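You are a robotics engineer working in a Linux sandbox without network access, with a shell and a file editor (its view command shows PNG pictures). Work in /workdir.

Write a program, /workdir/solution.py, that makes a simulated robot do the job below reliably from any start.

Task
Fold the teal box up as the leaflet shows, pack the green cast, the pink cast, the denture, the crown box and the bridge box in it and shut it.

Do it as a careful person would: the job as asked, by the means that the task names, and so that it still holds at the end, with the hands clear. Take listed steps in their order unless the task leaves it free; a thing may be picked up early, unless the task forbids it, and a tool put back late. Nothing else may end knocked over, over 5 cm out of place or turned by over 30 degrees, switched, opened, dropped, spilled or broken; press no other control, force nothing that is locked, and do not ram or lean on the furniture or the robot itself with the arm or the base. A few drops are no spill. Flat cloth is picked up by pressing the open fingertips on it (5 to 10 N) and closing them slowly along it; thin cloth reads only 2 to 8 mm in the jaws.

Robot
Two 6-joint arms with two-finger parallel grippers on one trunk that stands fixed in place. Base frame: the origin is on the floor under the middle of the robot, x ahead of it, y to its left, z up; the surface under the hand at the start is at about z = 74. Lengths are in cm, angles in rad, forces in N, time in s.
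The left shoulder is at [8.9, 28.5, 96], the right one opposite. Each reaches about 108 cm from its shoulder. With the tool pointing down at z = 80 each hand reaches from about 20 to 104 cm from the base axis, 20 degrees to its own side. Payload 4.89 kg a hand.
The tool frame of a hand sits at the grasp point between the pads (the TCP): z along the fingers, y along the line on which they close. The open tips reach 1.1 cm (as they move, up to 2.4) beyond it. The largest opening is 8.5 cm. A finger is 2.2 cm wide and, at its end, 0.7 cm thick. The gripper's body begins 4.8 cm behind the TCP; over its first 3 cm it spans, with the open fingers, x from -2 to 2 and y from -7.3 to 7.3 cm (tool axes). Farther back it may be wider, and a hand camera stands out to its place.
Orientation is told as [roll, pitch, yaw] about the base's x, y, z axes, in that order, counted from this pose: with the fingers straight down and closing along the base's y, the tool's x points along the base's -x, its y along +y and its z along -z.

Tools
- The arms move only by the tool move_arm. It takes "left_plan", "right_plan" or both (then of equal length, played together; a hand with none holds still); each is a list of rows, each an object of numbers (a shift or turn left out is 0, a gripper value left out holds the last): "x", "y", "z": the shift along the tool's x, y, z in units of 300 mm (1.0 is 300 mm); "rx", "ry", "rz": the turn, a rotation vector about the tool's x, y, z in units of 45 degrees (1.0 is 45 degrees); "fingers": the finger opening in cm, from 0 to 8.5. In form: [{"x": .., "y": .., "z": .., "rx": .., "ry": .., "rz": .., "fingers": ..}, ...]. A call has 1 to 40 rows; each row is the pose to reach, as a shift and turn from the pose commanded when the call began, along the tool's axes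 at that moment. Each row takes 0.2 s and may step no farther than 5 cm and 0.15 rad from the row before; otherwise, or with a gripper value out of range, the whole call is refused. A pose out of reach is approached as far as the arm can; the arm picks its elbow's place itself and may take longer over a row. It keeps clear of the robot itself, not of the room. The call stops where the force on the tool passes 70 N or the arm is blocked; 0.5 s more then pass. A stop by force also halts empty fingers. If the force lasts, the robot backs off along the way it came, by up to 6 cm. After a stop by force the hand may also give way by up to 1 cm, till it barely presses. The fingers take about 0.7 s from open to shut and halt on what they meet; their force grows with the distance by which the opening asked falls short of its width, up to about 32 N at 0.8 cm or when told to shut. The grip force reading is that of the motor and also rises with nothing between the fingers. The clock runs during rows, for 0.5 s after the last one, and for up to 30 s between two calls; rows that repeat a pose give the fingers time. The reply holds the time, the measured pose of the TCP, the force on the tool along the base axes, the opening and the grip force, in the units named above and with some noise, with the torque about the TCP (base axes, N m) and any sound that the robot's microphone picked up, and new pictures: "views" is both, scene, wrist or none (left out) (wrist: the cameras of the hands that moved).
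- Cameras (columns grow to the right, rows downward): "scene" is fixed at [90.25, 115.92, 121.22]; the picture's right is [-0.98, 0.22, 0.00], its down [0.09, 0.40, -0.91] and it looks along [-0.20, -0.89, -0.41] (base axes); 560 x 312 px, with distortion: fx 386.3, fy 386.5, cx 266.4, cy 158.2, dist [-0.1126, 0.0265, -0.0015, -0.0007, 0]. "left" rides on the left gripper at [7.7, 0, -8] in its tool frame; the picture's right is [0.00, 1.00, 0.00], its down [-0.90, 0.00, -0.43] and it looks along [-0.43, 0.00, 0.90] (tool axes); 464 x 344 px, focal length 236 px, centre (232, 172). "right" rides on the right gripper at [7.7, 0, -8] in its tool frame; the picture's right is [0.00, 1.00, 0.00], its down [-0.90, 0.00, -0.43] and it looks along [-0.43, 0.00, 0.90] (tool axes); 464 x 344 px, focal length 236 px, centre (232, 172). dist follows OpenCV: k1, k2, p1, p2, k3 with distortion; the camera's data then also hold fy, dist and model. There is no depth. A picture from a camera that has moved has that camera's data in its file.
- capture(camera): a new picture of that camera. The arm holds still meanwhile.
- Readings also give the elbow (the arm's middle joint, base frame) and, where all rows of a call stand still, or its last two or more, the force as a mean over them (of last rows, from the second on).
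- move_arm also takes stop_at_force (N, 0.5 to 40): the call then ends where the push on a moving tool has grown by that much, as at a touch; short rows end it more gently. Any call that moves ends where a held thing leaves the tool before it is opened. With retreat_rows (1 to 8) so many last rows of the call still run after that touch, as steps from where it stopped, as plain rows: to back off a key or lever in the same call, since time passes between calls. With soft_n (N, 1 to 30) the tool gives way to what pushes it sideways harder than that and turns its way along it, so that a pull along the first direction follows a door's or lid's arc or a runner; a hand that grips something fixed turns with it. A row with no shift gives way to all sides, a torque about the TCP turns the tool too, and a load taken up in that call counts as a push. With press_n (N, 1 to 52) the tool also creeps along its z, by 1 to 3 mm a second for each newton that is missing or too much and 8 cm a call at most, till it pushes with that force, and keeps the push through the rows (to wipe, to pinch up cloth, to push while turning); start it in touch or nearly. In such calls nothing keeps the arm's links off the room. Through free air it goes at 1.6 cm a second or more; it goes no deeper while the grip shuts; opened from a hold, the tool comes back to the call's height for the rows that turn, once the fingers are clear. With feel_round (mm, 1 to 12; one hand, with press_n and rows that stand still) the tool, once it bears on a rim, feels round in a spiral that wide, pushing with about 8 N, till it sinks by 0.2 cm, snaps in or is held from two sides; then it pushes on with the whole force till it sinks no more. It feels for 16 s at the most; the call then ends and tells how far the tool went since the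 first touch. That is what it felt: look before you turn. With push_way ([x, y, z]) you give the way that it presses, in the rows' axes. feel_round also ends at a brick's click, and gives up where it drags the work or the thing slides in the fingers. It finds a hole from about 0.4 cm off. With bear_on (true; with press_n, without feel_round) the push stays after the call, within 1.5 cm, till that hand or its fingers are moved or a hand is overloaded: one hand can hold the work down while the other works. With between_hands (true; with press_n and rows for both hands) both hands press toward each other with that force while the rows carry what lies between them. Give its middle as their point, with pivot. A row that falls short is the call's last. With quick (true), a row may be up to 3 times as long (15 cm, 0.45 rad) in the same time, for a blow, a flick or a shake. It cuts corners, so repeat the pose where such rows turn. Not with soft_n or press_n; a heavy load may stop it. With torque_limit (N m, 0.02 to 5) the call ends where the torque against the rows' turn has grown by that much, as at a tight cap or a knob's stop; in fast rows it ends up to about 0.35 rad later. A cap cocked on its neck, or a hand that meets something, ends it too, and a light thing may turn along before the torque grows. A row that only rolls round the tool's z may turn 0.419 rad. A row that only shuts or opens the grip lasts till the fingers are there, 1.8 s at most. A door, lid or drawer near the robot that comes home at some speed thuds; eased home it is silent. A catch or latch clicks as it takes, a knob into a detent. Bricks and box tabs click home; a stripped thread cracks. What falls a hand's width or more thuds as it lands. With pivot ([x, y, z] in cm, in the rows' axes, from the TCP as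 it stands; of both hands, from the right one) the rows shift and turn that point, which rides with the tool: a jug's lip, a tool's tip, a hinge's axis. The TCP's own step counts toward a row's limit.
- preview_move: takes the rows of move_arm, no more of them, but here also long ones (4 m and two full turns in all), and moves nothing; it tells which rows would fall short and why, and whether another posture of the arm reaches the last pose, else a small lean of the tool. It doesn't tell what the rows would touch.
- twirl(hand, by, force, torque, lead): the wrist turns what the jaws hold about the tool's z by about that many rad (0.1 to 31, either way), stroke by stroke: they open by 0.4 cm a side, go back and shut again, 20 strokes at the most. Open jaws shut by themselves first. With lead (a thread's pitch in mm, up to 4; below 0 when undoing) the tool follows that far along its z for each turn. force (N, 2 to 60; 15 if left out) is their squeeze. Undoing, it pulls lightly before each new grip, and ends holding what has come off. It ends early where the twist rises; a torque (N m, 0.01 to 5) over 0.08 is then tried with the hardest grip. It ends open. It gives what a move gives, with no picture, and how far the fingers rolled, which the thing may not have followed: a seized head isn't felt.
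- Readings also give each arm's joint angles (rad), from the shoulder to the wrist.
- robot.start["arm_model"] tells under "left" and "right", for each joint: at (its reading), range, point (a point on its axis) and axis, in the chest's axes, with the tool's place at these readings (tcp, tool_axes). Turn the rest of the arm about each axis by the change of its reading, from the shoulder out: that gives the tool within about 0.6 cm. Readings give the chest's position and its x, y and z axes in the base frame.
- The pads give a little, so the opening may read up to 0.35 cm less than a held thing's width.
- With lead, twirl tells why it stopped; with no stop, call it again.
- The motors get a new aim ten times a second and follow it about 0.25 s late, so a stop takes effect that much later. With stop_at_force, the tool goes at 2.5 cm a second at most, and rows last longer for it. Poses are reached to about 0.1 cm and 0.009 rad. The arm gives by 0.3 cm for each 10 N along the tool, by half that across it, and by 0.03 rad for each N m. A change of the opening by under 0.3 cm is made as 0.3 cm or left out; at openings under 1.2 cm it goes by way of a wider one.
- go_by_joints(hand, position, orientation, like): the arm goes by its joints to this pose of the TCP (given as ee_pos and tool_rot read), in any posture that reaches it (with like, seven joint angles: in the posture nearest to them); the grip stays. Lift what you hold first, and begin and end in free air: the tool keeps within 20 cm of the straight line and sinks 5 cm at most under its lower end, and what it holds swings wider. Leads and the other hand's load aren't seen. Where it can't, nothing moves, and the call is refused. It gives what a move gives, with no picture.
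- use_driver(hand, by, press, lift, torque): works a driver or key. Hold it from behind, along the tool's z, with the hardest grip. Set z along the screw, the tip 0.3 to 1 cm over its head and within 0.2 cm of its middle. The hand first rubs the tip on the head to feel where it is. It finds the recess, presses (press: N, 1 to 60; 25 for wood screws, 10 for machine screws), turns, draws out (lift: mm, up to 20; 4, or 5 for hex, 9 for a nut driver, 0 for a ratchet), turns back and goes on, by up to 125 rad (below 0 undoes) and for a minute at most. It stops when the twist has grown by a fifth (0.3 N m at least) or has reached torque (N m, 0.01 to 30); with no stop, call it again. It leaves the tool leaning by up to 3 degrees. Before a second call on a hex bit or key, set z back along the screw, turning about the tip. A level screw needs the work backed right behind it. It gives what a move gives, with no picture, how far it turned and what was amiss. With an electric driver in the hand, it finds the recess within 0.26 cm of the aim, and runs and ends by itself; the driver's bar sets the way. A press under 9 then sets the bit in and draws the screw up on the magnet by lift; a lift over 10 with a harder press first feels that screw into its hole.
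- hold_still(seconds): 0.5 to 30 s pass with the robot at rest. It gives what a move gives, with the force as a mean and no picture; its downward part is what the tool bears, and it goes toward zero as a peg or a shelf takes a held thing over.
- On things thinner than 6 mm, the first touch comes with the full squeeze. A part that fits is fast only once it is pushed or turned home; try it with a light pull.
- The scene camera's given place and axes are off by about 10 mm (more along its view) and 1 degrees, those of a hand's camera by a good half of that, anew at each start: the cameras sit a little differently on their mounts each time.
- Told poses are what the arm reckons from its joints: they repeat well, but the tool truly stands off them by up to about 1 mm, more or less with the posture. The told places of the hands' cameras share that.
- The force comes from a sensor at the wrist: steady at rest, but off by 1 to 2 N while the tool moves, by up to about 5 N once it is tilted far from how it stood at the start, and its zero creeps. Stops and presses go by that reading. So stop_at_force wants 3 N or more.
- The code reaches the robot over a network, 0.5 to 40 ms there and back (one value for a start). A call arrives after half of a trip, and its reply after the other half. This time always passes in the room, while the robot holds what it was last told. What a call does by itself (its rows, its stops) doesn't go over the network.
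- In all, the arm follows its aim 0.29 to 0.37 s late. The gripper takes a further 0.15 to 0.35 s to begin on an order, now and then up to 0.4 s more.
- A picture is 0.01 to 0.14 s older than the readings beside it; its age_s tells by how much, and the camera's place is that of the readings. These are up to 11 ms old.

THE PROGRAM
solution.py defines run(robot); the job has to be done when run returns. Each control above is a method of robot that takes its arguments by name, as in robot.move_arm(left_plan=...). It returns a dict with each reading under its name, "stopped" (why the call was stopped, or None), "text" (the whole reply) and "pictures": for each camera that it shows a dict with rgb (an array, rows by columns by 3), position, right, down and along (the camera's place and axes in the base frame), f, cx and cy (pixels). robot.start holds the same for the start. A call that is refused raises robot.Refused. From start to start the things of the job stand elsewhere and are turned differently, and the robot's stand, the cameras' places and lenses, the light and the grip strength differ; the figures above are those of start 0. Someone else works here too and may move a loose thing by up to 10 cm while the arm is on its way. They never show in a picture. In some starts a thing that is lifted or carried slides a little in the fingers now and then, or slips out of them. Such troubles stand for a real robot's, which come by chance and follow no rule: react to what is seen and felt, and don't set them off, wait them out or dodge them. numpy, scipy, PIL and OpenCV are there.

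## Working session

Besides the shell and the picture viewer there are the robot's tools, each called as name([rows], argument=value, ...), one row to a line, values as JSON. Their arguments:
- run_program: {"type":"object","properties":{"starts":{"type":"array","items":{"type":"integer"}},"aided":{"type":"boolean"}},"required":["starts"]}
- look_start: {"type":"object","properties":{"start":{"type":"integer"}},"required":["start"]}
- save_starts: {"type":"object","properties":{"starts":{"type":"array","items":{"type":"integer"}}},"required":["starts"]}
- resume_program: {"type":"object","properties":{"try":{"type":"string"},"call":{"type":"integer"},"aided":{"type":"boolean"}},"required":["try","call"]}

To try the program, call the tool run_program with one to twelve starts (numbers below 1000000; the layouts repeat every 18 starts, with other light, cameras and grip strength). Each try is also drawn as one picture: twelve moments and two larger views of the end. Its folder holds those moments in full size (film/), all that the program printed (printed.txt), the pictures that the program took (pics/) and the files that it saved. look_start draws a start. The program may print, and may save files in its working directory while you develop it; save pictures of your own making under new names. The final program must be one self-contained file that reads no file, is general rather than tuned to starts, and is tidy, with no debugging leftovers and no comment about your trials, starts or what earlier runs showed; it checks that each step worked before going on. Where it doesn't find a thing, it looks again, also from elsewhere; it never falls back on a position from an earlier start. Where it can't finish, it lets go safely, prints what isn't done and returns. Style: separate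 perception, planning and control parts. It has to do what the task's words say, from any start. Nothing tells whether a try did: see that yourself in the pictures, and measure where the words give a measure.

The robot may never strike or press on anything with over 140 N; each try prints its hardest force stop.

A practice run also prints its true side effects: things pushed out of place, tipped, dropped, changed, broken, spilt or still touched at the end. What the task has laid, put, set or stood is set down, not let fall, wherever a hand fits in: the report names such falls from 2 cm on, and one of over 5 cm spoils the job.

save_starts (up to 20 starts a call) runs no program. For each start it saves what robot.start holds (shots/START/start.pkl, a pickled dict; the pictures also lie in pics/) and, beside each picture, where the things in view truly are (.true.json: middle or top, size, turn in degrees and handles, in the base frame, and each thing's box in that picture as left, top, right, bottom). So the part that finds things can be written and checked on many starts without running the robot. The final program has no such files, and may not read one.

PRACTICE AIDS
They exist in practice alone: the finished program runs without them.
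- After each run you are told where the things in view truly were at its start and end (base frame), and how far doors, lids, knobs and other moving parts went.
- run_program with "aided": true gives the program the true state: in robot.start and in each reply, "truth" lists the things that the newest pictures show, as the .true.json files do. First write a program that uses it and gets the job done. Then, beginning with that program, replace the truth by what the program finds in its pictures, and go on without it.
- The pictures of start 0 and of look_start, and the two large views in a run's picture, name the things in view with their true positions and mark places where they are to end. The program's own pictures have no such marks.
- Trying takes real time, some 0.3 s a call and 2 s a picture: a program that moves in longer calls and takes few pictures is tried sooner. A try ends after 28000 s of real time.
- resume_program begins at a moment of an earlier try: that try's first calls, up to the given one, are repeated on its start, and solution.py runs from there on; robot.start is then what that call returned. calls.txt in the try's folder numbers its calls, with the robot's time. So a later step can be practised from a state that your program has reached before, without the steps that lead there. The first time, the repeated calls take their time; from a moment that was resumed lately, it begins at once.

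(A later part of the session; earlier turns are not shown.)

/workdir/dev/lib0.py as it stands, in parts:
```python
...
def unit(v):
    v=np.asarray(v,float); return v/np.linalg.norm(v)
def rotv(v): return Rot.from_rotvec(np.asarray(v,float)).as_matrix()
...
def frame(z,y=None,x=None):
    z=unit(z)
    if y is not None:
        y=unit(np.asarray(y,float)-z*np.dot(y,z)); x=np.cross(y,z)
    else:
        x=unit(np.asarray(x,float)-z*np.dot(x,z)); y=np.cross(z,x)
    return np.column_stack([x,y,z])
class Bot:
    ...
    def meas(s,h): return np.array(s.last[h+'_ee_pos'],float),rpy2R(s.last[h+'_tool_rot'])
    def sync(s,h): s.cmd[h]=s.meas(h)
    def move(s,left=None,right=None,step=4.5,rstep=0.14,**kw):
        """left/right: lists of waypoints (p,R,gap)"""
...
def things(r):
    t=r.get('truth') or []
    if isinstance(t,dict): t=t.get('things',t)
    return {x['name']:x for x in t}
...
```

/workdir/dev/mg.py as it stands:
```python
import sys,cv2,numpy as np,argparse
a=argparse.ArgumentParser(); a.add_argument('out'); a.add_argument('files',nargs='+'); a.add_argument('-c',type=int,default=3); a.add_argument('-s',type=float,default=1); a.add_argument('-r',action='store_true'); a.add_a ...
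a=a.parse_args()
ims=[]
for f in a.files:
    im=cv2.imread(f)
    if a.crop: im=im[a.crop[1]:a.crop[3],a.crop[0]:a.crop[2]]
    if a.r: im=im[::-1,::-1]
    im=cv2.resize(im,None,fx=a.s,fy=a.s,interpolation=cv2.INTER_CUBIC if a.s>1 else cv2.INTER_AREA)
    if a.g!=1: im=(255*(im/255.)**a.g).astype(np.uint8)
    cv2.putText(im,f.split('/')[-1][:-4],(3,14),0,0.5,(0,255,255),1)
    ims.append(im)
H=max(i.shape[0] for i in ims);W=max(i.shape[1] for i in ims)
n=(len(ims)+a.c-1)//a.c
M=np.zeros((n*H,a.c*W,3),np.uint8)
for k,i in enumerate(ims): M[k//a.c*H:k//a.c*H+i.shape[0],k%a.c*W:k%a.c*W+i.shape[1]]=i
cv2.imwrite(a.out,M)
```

run_program(starts=[0], aided=true)

```text
start 0: the program ran to its end; ended at 14 s after 9 calls; force stops 0; side effects: case box is still touched; picture: runs/007_start0/film.png
truly, at the start (base frame, cm): teal box middle [70.1, 18.4, 74.1], turned -26.0 degrees; green cast middle [87.8, 61.0, 75.3], turned 139.0 degrees; teal box inside top [70.2, 18.5, 74.3], turned -26.0 degrees; pink cast middle [102.7, 57.6, 75.3], turned 34.0 degrees; denture middle [52.0, -7.0, 75.0], turned -132.0 degrees; crown box middle [71.9, -9.0, 75.1], turned -21.0 degrees; bridge box middle [44.0, 12.1, 75.1], turned -93.0 degrees; teal box left back ear middle [63.7, 33.5, 74.1], turned to 0.0 degrees (shut 90.0, open 0.0); teal box left side middle [59.0, 23.9, 74.1], turned to 0.0 degrees (shut 90.0, open 0.0); teal box inner wall middle [62.5, 3.1, 74.1], turned to -0.0 degrees (shut 90.0, open 0.0); teal box left lid wing middle [69.5, 42.8, 74.1], turned to 0.0 degrees (shut 90.0, open 0.0); teal box wall top middle [63.9, 5.8, 74.1], turned to -0.0 degrees (shut 90.0, open 0.0); teal box front wall middle [65.2, 8.6, 74.1], turned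 to -0.0 degrees (shut 90.0, open 0.0); teal box left front ear middle [54.2, 14.2, 74.1], turned to -0.0 degrees (shut 90.0, open 0.0); teal box back wall middle [74.9, 28.2, 74.1], turned to -0.0 degrees (shut 90.0, open 0.0); teal box right front ear middle [76.4, 3.2, 74.1], turned to -0.0 degrees (shut 90.0, open 0.0)
truly, at the end (base frame, cm): teal box middle [70.5, 18.3, 74.1], turned -26.0 degrees; green cast middle [87.8, 61.0, 75.3], turned 139.0 degrees; teal box inside top [70.5, 18.5, 74.3], turned -26.0 degrees; pink cast middle [102.7, 57.6, 75.3], turned 34.0 degrees; denture middle [52.0, -7.0, 75.0], turned -132.0 degrees; bridge box middle [44.0, 12.1, 75.1], turned -93.0 degrees; teal box left side middle [59.3, 23.8, 74.2], turned to 0.1 degrees (shut 90.0, open 0.0); teal box front wall middle [65.6, 8.5, 74.2], turned to 0.0 degrees (shut 90.0, open 0.0); teal box right side middle [81.6, 12.8, 74.2], turned to 0.0 degrees (shut 90.0, open 0.0); teal box wall top middle [64.3, 5.7, 74.2], turned to -0.0 degrees (shut 90.0, open 0.0); teal box right front ear middle [76.8, 3.2, 74.2], turned to 0.0 degrees (shut 90.0, open 0.0); teal box back wall middle [75.3, 28.1, 74.1], turned to 0.0 degrees (shut 90.0, open 0.0); teal box left front ear middle [54.6, 14.1, 74.2], turned to 0.0 degrees (shut 90.0, open 0.0); teal box left back ear middle [64.1, 33.4, 74.2], turned to 0.0 degrees (shut 90.0, open 0.0); teal box inner wall middle [62.9, 3.0, 74.2], turned to -0.0 degrees (shut 90.0, open 0.0); teal box right back ear middle [86.4, 22.5, 74.2], turned to 0.0 degrees (shut 90.0, open 0.0)
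truly, parts that move: teal box left back ear turns from 90 (shut) to 0 (open) degrees: 0 at the start, 0 to 0 on the way, 0 at the end; teal box left side turns from 90 (shut) to 0 (open) degrees: 0 at the start, 0 to 9.7 on the way, 0.1 at the end; teal box inner wall turns from 90 (shut) to 0 (open) degrees: -0 at the start, -0 to -0 on the way, -0 at the end; teal box left lid wing turns from 90 (shut) to 0 (open) degrees: 0 at the start, 0 to 0 on the way, 0 at the end; teal box wall top turns from 90 (shut) to 0 (open) degrees: -0 at the start, -0 to -0 on the way, -0 at the end; teal box front wall turns from 90 (shut) to 0 (open) degrees: -0 at the start, -0 to -0 on the way, 0 at the end; teal box left front ear turns from 90 (shut) to 0 (open) degrees: -0 at the start, -0 to -0 on the way, 0 at the end; teal box back wall turns from 90 (shut) to 0 (open) degrees: -0 at the start, -0 to -0 on the way, 0 at the end
above tip=[-15.51  -0.02   1.49] FL=[0.1 0.3 0.4] Ft=-0.4 FR=[ 0.3 -0.5  0.6] [70.1, 18.4, 74.1] 0.0 
press R tip=[ 4.14 -1.04  0.76] FL=[-0.2  0.   0.4] Ft=-0.4 FR=[-4.5 -7.3 30.7] [70.1, 18.4, 74.1] 0.0 
low tip=[-15.1   -0.02   0.02] FL=[-1.4  0.1  0.2] Ft=-0.2 FR=[-4.3 -7.1 30.5] [70.1, 18.4, 74.1] -0.0 
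edge 13 tip=[-14.95  -0.    -0.01] FL=[-9.   1.8  2.3] Ft=-2.3 FR=[-1.2 -5.4 29.4] [70.3, 18.4, 74.1] -0.0 
a6 tip=[-14.85   0.01   0.43] FL=[-10.8   1.9  -1.2] Ft=2.0 FR=[ 0.4 -4.5 29.3] [70.3, 18.4, 74.1] 4.5 
a12 tip=[-14.68   0.03   0.97] FL=[-11.7   1.5  -0.8] Ft=2.8 FR=[ 2.  -4.1 28.8] [70.4, 18.3, 74.1] 9.7 
a20 tip=[-14.     0.02   1.79] FL=[-0.4  0.1  0. ] Ft=0.0 FR=[ 2.8 -3.7 29. ] [70.5, 18.3, 74.1] 0.1 
release tip=[-17.02  -0.03   4.97] FL=[-0.1 -0.2 -0.1] Ft=0.1 FR=[ 2.6 -4.  29.1] [70.5, 18.3, 74.1] 0.1
```

```bash
cd /workdir; head -12 runs/007*/printed.txt
```

```text
above tip=[-15.51  -0.02   1.49] FL=[0.1 0.3 0.4] Ft=-0.4 FR=[ 0.3 -0.5  0.6] [70.1, 18.4, 74.1] 0.0 
press R tip=[ 4.14 -1.04  0.76] FL=[-0.2  0.   0.4] Ft=-0.4 FR=[-4.5 -7.3 30.7] [70.1, 18.4, 74.1] 0.0 
low tip=[-15.1   -0.02   0.02] FL=[-1.4  0.1  0.2] Ft=-0.2 FR=[-4.3 -7.1 30.5] [70.1, 18.4, 74.1] -0.0 
edge 13 tip=[-14.95  -0.    -0.01] FL=[-9.   1.8  2.3] Ft=-2.3 FR=[-1.2 -5.4 29.4] [70.3, 18.4, 74.1] -0.0 
a6 tip=[-14.85   0.01   0.43] FL=[-10.8   1.9  -1.2] Ft=2.0 FR=[ 0.4 -4.5 29.3] [70.3, 18.4, 74.1] 4.5 
a12 tip=[-14.68   0.03   0.97] FL=[-11.7   1.5  -0.8] Ft=2.8 FR=[ 2.  -4.1 28.8] [70.4, 18.3, 74.1] 9.7 
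a20 tip=[-14.     0.02   1.79] FL=[-0.4  0.1  0. ] Ft=0.0 FR=[ 2.8 -3.7 29. ] [70.5, 18.3, 74.1] 0.1 
release tip=[-17.02  -0.03   4.97] FL=[-0.1 -0.2 -0.1] Ft=0.1 FR=[ 2.6 -4.  29.1] [70.5, 18.3, 74.1] 0.1 
```

```bash
cd /workdir/dev; cat > e7.py <<'E'
def run(robot):
    b=Bot(robot)
    c=np.array([70.1,18.4,74.]); Rb=rotv([0,0,np.radians(-26)])
    W=lambda *p:c+Rb@np.array(p,float)
    A=np.array([-1.1,4.6,1.1]);B=np.array([-1.1,-4.6,1.1])
    def rep(tag,h='left'):
        p,R=b.meas(h); 
        T=things(b.last); a=np.radians(T['teal box left side']['now']); F=Rb.T@b.last['left_force']
        print(f"{tag} A={np.round(Rb.T@(p+R@A-c),2)[[0,2]]} B={np.round(Rb.T@(p+R@B-c),2)[[0,2]]} FL={np.round(F,1)} Ft={-F[0]*np.sin(a)-F[2]*np.cos(a):.1f} FR={np.round(Rb.T@b.last['right_force'],1)} {T['teal box']['centre']} {T['teal box left side']['now']}",b.last.get('sound',''))
        return np.degrees(a)
    def pose(ax,az,bx,bz,lean):
        a=np.array([ax,4.6,az]); bb=np.array([bx,-4.6,bz]); y=unit(a-bb); l=np.radians(lean)
        z=np.array([np.sin(l),0,-np.cos(l)]); z=unit(z-y*(z@y)); R=Rb@np.column_stack([np.cross(y,z),y,z])
        return W(*(a+bb)/2)-R@(A+B)/2,R,8.5
    Rh=Rb@frame([-0.1,0.55,-1],x=[0,-1,0])
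    ph=W(4,-1,0.8)-Rh[:,2]*2.4
    b.move(left=[pose(-15.5,10,-15.9,10,0)],right=[(ph+[0,0,10],Rh,0)])
    b.move(left=[pose(-15.5,1,-15.9,1,0)],right=[(ph+[0,0,.3],Rh,0)]); rep('above')
    d=Rh.T@[0,0,-1]
    b.move(right=[(None,None)]*6,press_n=30,push_way=list(map(float,d)),bear_on=True); rep('press R','right'); b.sync('right')
    b.move(left=[pose(-15.4,0.05,-15.8,0.05,0),pose(-14.8,0.05,-15.2,0.05,0)]); rep('in')
    b.move(left=[pose(-14.78,0.35,-15.2,0.05,0),pose(-14.75,0.65,-15.2,0.05,0)]); rep('A up')
    b.move(left=[pose(-14.75,0.65,-14.75,0.05,0),pose(-15.2,0.65,-14.75,0.05,0)]); rep('B in')
    b.move(left=[pose(-15.2,0.65,-14.6,0.65,12)]); rep('lean')
    b.move(left=[pose(-15.,1.1,-14.3,1.1,24)]); rep('lean')
    b.move(left=[pose(-14,1.1,-14,1.1,24)]); a=rep('both')
    if a<5: return
    for x,z in((-13.5,1.1),(-13,1.2),(-14.5,1.1),(-12.5,1.5),(-12,2),(-14.5,1.1),(-11,2.5),(-10,3),(-9.7,3),(-14,2),(-9,3),(-13.5,3),(-8,3),(-13.5,3),(-7,3),(-13,3)):
        b.move(left=[pose(x,z,x,z,24)]); rep(f'x{x}')
    b.last=robot.hold_still(seconds=5); rep('wait')
E
cat lib0.py e7.py > ../solution.py
```

```text
(no output)
```

run_program(starts=[0], aided=true)

```text
start 0: the program ran to its end; ended at 34 s after 26 calls; force stops 0; side effects: case box is still touched; picture: runs/008_start0/film.png
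truly, at the start (base frame, cm): teal box middle [70.1, 18.4, 74.1], turned -26.0 degrees; green cast middle [87.8, 61.0, 75.3], turned 139.0 degrees; teal box inside top [70.2, 18.5, 74.3], turned -26.0 degrees; pink cast middle [102.7, 57.6, 75.3], turned 34.0 degrees; denture middle [52.0, -7.0, 75.0], turned -132.0 degrees; crown box middle [71.9, -9.0, 75.1], turned -21.0 degrees; bridge box middle [44.0, 12.1, 75.1], turned -93.0 degrees; teal box left back ear middle [63.7, 33.5, 74.1], turned to 0.0 degrees (shut 90.0, open 0.0); teal box left side middle [59.0, 23.9, 74.1], turned to 0.0 degrees (shut 90.0, open 0.0); teal box inner wall middle [62.5, 3.1, 74.1], turned to -0.0 degrees (shut 90.0, open 0.0); teal box left lid wing middle [69.5, 42.8, 74.1], turned to 0.0 degrees (shut 90.0, open 0.0); teal box wall top middle [63.9, 5.8, 74.1], turned to -0.0 degrees (shut 90.0, open 0.0); teal box front wall middle [65.2, 8.6, 74.1], turned to -0.0 degrees (shut 90.0, open 0.0); teal box left front ear middle [54.2, 14.2, 74.1], turned to -0.0 degrees (shut 90.0, open 0.0); teal box back wall middle [74.9, 28.2, 74.1], turned to -0.0 degrees (shut 90.0, open 0.0); teal box right front ear middle [76.4, 3.2, 74.1], turned to -0.0 degrees (shut 90.0, open 0.0)
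truly, at the end (base frame, cm): teal box middle [70.9, 18.1, 74.1], turned -26.0 degrees; green cast middle [87.8, 61.0, 75.3], turned 139.0 degrees; teal box inside top [70.9, 18.3, 74.3], turned -26.0 degrees; pink cast middle [102.7, 57.6, 75.3], turned 34.0 degrees; denture middle [52.0, -7.0, 75.0], turned -132.0 degrees; bridge box middle [44.0, 12.1, 75.1], turned -93.0 degrees; teal box left side middle [59.7, 23.6, 74.4], turned to 5.6 degrees (shut 90.0, open 0.0); teal box right side middle [82.0, 12.7, 74.2], turned to 0.0 degrees (shut 90.0, open 0.0); teal box front wall middle [66.0, 8.3, 74.2], turned to 0.0 degrees (shut 90.0, open 0.0); teal box left front ear middle [55.0, 13.9, 74.4], turned to 0.0 degrees (shut 90.0, open 0.0); teal box left back ear middle [64.5, 33.2, 74.4], turned to 0.0 degrees (shut 90.0, open 0.0); teal box right front ear middle [77.3, 3.0, 74.2], turned to 0.1 degrees (shut 90.0, open 0.0); teal box wall top middle [64.7, 5.5, 74.2], turned to -0.0 degrees (shut 90.0, open 0.0); teal box back wall middle [75.7, 27.9, 74.1], turned to 0.0 degrees (shut 90.0, open 0.0); teal box inner wall middle [63.3, 2.8, 74.2], turned to -0.0 degrees (shut 90.0, open 0.0); teal box right back ear middle [86.7, 22.3, 74.2], turned to 0.0 degrees (shut 90.0, open 0.0)
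truly, parts that move: teal box left back ear turns from 90 (shut) to 0 (open) degrees: 0 at the start, 0 to 0 on the way, 0 at the end; teal box left side turns from 90 (shut) to 0 (open) degrees: 0 at the start, 0 to 22.2 on the way, 5.6 at the end; teal box inner wall turns from 90 (shut) to 0 (open) degrees: -0 at the start, -0 to -0 on the way, -0 at the end; teal box left lid wing turns from 90 (shut) to 0 (open) degrees: 0 at the start, 0 to 0 on the way, 0 at the end; teal box wall top turns from 90 (shut) to 0 (open) degrees: -0 at the start, -0 to -0 on the way, -0 at the end; teal box front wall turns from 90 (shut) to 0 (open) degrees: -0 at the start, -0 to 0.1 on the way, 0 at the end; teal box left front ear turns from 90 (shut) to 0 (open) degrees: -0 at the start, -0 to -0 on the way, 0 at the end; teal box back wall turns from 90 (shut) to 0 (open) degrees: -0 at the start, -0 to -0 on the way, 0 at the end
, 18.4, 74.1] -0.0 
A up A=[-14.95   0.57] B=[-15.27   0.01] FL=[-5.2  0.7 -1. ] Ft=1.4 FR=[-2.9 -5.9 29.1] [70.2, 18.4, 74.1] 4.8 
B in A=[-15.37   0.58] B=[-15.03  -0.02] FL=[-6.9  0.4  0.3] Ft=0.3 FR=[-1.8 -5.1 28.6] [70.2, 18.4, 74.1] 4.6 
lean A=[-15.33   0.62] B=[-14.79   0.59] FL=[-5.1 -0.3 -1.9] Ft=2.8 FR=[-0.1 -4.4 28.8] [70.3, 18.4, 74.1] 10.4 
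lean A=[-15.15   1.07] B=[-14.55   1.02] FL=[-8.3 -0.5 -1. ] Ft=3.1 FR=[ 0.8 -4.5 28.8] [70.3, 18.3, 74.1] 14.5 
both A=[-14.39   1.03] B=[-14.39   1.02] FL=[-14.2   1.    0.5] Ft=3.2 FR=[ 2.6 -3.6 29.7] [70.5, 18.3, 74.1] 15.0 
x-13.5 A=[-13.89   1.1 ] B=[-13.91   1.1 ] FL=[-16.1   2.2   1.4] Ft=3.6 FR=[ 6. -4. 29.] [70.7, 18.2, 74.1] 17.8 
x-13 A=[-13.47   1.24] B=[-13.5    1.26] FL=[-18.1   2.1   3.1] Ft=4.0 FR=[ 7.7 -3.8 28.5] [70.9, 18.1, 74.1] 22.2 
x-14.5 A=[-14.49   1.19] B=[-14.49   1.19] FL=[-1.7  0.6  1.5] Ft=-1.3 FR=[ 7.3 -4.5 28.9] [70.9, 18.1, 74.1] 6.5 
x-12.5 A=[-12.56   1.55] B=[-12.55   1.57] FL=[-2.4  0.5  1.5] Ft=-1.3 FR=[ 7.  -4.6 29.1] [70.9, 18.1, 74.1] 5.6 
x-12 A=[-12.01   2.04] B=[-12.01   2.06] FL=[-2.5  0.5  1.4] Ft=-1.2 FR=[ 7.  -4.6 29. ] [70.9, 18.1, 74.1] 5.6 
x-14.5 A=[-14.46   1.13] B=[-14.47   1.14] FL=[-1.9  0.4  1.3] Ft=-1.1 FR=[ 6.7 -4.4 29.3] [70.9, 18.1, 74.1] 5.6 
x-11 A=[-11.04   2.51] B=[-11.03   2.53] FL=[-2.   0.2  1. ] Ft=-0.8 FR=[ 7.  -4.5 29.2] [70.9, 18.1, 74.1] 5.6 
x-10 A=[-9.99  3.02] B=[-9.98  3.04] FL=[-2.1  0.4  1.3] Ft=-1.1 FR=[ 6.8 -4.  29. ] [70.9, 18.1, 74.1] 5.6 
x-9.7 A=[-9.74  3.03] B=[-9.73  3.05] FL=[-2.   0.2  1.7] Ft=-1.5 FR=[ 6.6 -4.1 29.4] [70.9, 18.1, 74.1] 5.6 
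x-14 A=[-14.01   2.03] B=[-14.02   2.05] FL=[-1.7  0.2  1.8] Ft=-1.6 FR=[ 6.3 -4.2 29.4] [70.9, 18.1, 74.1] 5.6 
x-9 A=[-8.98  2.97] B=[-8.97  2.99] FL=[-2.3  0.2  1.5] Ft=-1.3 FR=[ 6.3 -4.3 29.6] [70.9, 18.1, 74.1] 5.6 
x-13.5 A=[-13.41   3.03] B=[-13.42   3.05] FL=[-1.7  0.1  1.5] Ft=-1.3 FR=[ 6.4 -3.9 29.3] [70.9, 18.1, 74.1] 5.6 
x-8 A=[-7.93  2.98] B=[-7.94  3.  ] FL=[-2.4  0.3  1.7] Ft=-1.5 FR=[ 6.4 -3.9 29.1] [70.9, 18.1, 74.1] 5.6 
x-13.5 A=[-13.46   3.04] B=[-13.47   3.06] FL=[-1.6  0.6  1.2] Ft=-1.0 FR=[ 6.8 -4.4 29.4] [70.9, 18.1, 74.1] 5.6 
x-7 A=[-6.93  3.1 ] B=[-6.94  3.12] FL=[-2.2  0.6  1.6] Ft=-1.4 FR=[ 6.  -3.7 29.3] [70.9, 18.1, 74.1] 5.6 
x-13 A=[-12.98   3.02] B=[-12.98   3.03] FL=[-1.8  0.6  1.3] Ft=-1.1 FR=[ 6.7 -4.8 29.6] [70.9, 18.1, 74.1] 5.6 
wait A=[-12.96   3.02] B=[-12.95   3.04] FL=[-1.8  0.5  1.5] Ft=-1.3 FR=[ 6.5 -4.  29.1] [70.9, 18.1, 74.1] 5.6
```

```bash
cd /workdir; head -9 runs/008*/printed.txt
```

```text
above A=[-15.45   0.97] B=[-15.86   0.95] FL=[0.  0.  0.5] Ft=-0.5 FR=[ 0.3 -0.3  0.6] [70.1, 18.4, 74.1] 0.0 
press R A=[-0.38  2.88] B=[8.78 1.97] FL=[-0.1  0.2  0.4] Ft=-0.4 FR=[-4.  -6.6 29.3] [70.1, 18.4, 74.1] 0.0 
in A=[-15.1   0.1] B=[-15.43   0.05] FL=[-5.8  0.5  2. ] Ft=-2.0 FR=[-3.6 -6.7 28.9] [70.1, 18.4, 74.1] -0.0 
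A up A=[-14.95   0.57] B=[-15.27   0.01] FL=[-5.2  0.7 -1. ] Ft=1.4 FR=[-2.9 -5.9 29.1] [70.2, 18.4, 74.1] 4.8 
B in A=[-15.37   0.58] B=[-15.03  -0.02] FL=[-6.9  0.4  0.3] Ft=0.3 FR=[-1.8 -5.1 28.6] [70.2, 18.4, 74.1] 4.6 
lean A=[-15.33   0.62] B=[-14.79   0.59] FL=[-5.1 -0.3 -1.9] Ft=2.8 FR=[-0.1 -4.4 28.8] [70.3, 18.4, 74.1] 10.4 
lean A=[-15.15   1.07] B=[-14.55   1.02] FL=[-8.3 -0.5 -1. ] Ft=3.1 FR=[ 0.8 -4.5 28.8] [70.3, 18.3, 74.1] 14.5 
both A=[-14.39   1.03] B=[-14.39   1.02] FL=[-14.2   1.    0.5] Ft=3.2 FR=[ 2.6 -3.6 29.7] [70.5, 18.3, 74.1] 15.0 
x-13.5 A=[-13.89   1.1 ] B=[-13.91   1.1 ] FL=[-16.1   2.2   1.4] Ft=3.6 FR=[ 6. -4. 29.] [70.7, 18.2, 74.1] 17.8 
```

```bash
cd /workdir/dev
cat > tabs.py <<'E'
import pickle,numpy as np,cv2
S=3
xs=np.arange(135,5,-1/S); ys=np.arange(95,-65,-1/S)
X,Y=np.meshgrid(xs,ys,indexing='ij'); P=np.dstack([X,Y,np.full_like(X,74)])
def warp(p):
    d=P-p['position']; z=d@p['along']; x=(d@p['right'])/z; y=(d@p['down'])/z
    r2=x*x+y*y
    if 'dist' in p:
        k=p['dist']; s=1+k[0]*r2+k[1]*r2*r2; x=x*s;y=y*s
    u=p['cx']+p['f']*x; v=p['cy']+p['f']*y; u[(z<0)|(r2>1.6)]=-10
    return cv2.remap(p['rgb'],(u-.5).astype(np.float32),(v-.5).astype(np.float32),cv2.INTER_LINEAR)
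ims=[]
for s in range(18):
    d=pickle.load(open(f'../shots/{s}/start.pkl','rb'))
    im=warp(d['pictures']['scene'])[:,:,::-1].copy()
    for x in range(20,131,10):
        for y in range(-60,91,10): cv2.circle(im,(int((95-y)*S),int((135-x)*S)),2 if x%50==0 and y%50==0 else 1,(0,0,255),-1)
    cv2.putText(im,str(s),(5,25),0,.9,(0,255,255),2); ims.append(im)
cv2.imwrite('../v/a.png',cv2.resize(np.vstack([np.hstack(ims[i*5:i*5+5]+[ims[0]*0]*(2 if i==3 else 0)) for i in range(4)]),None,fx=.8,fy=.8,interpolation=cv2.INTER_AREA))
E
python3 tabs.py
```

```text
(no output)
```

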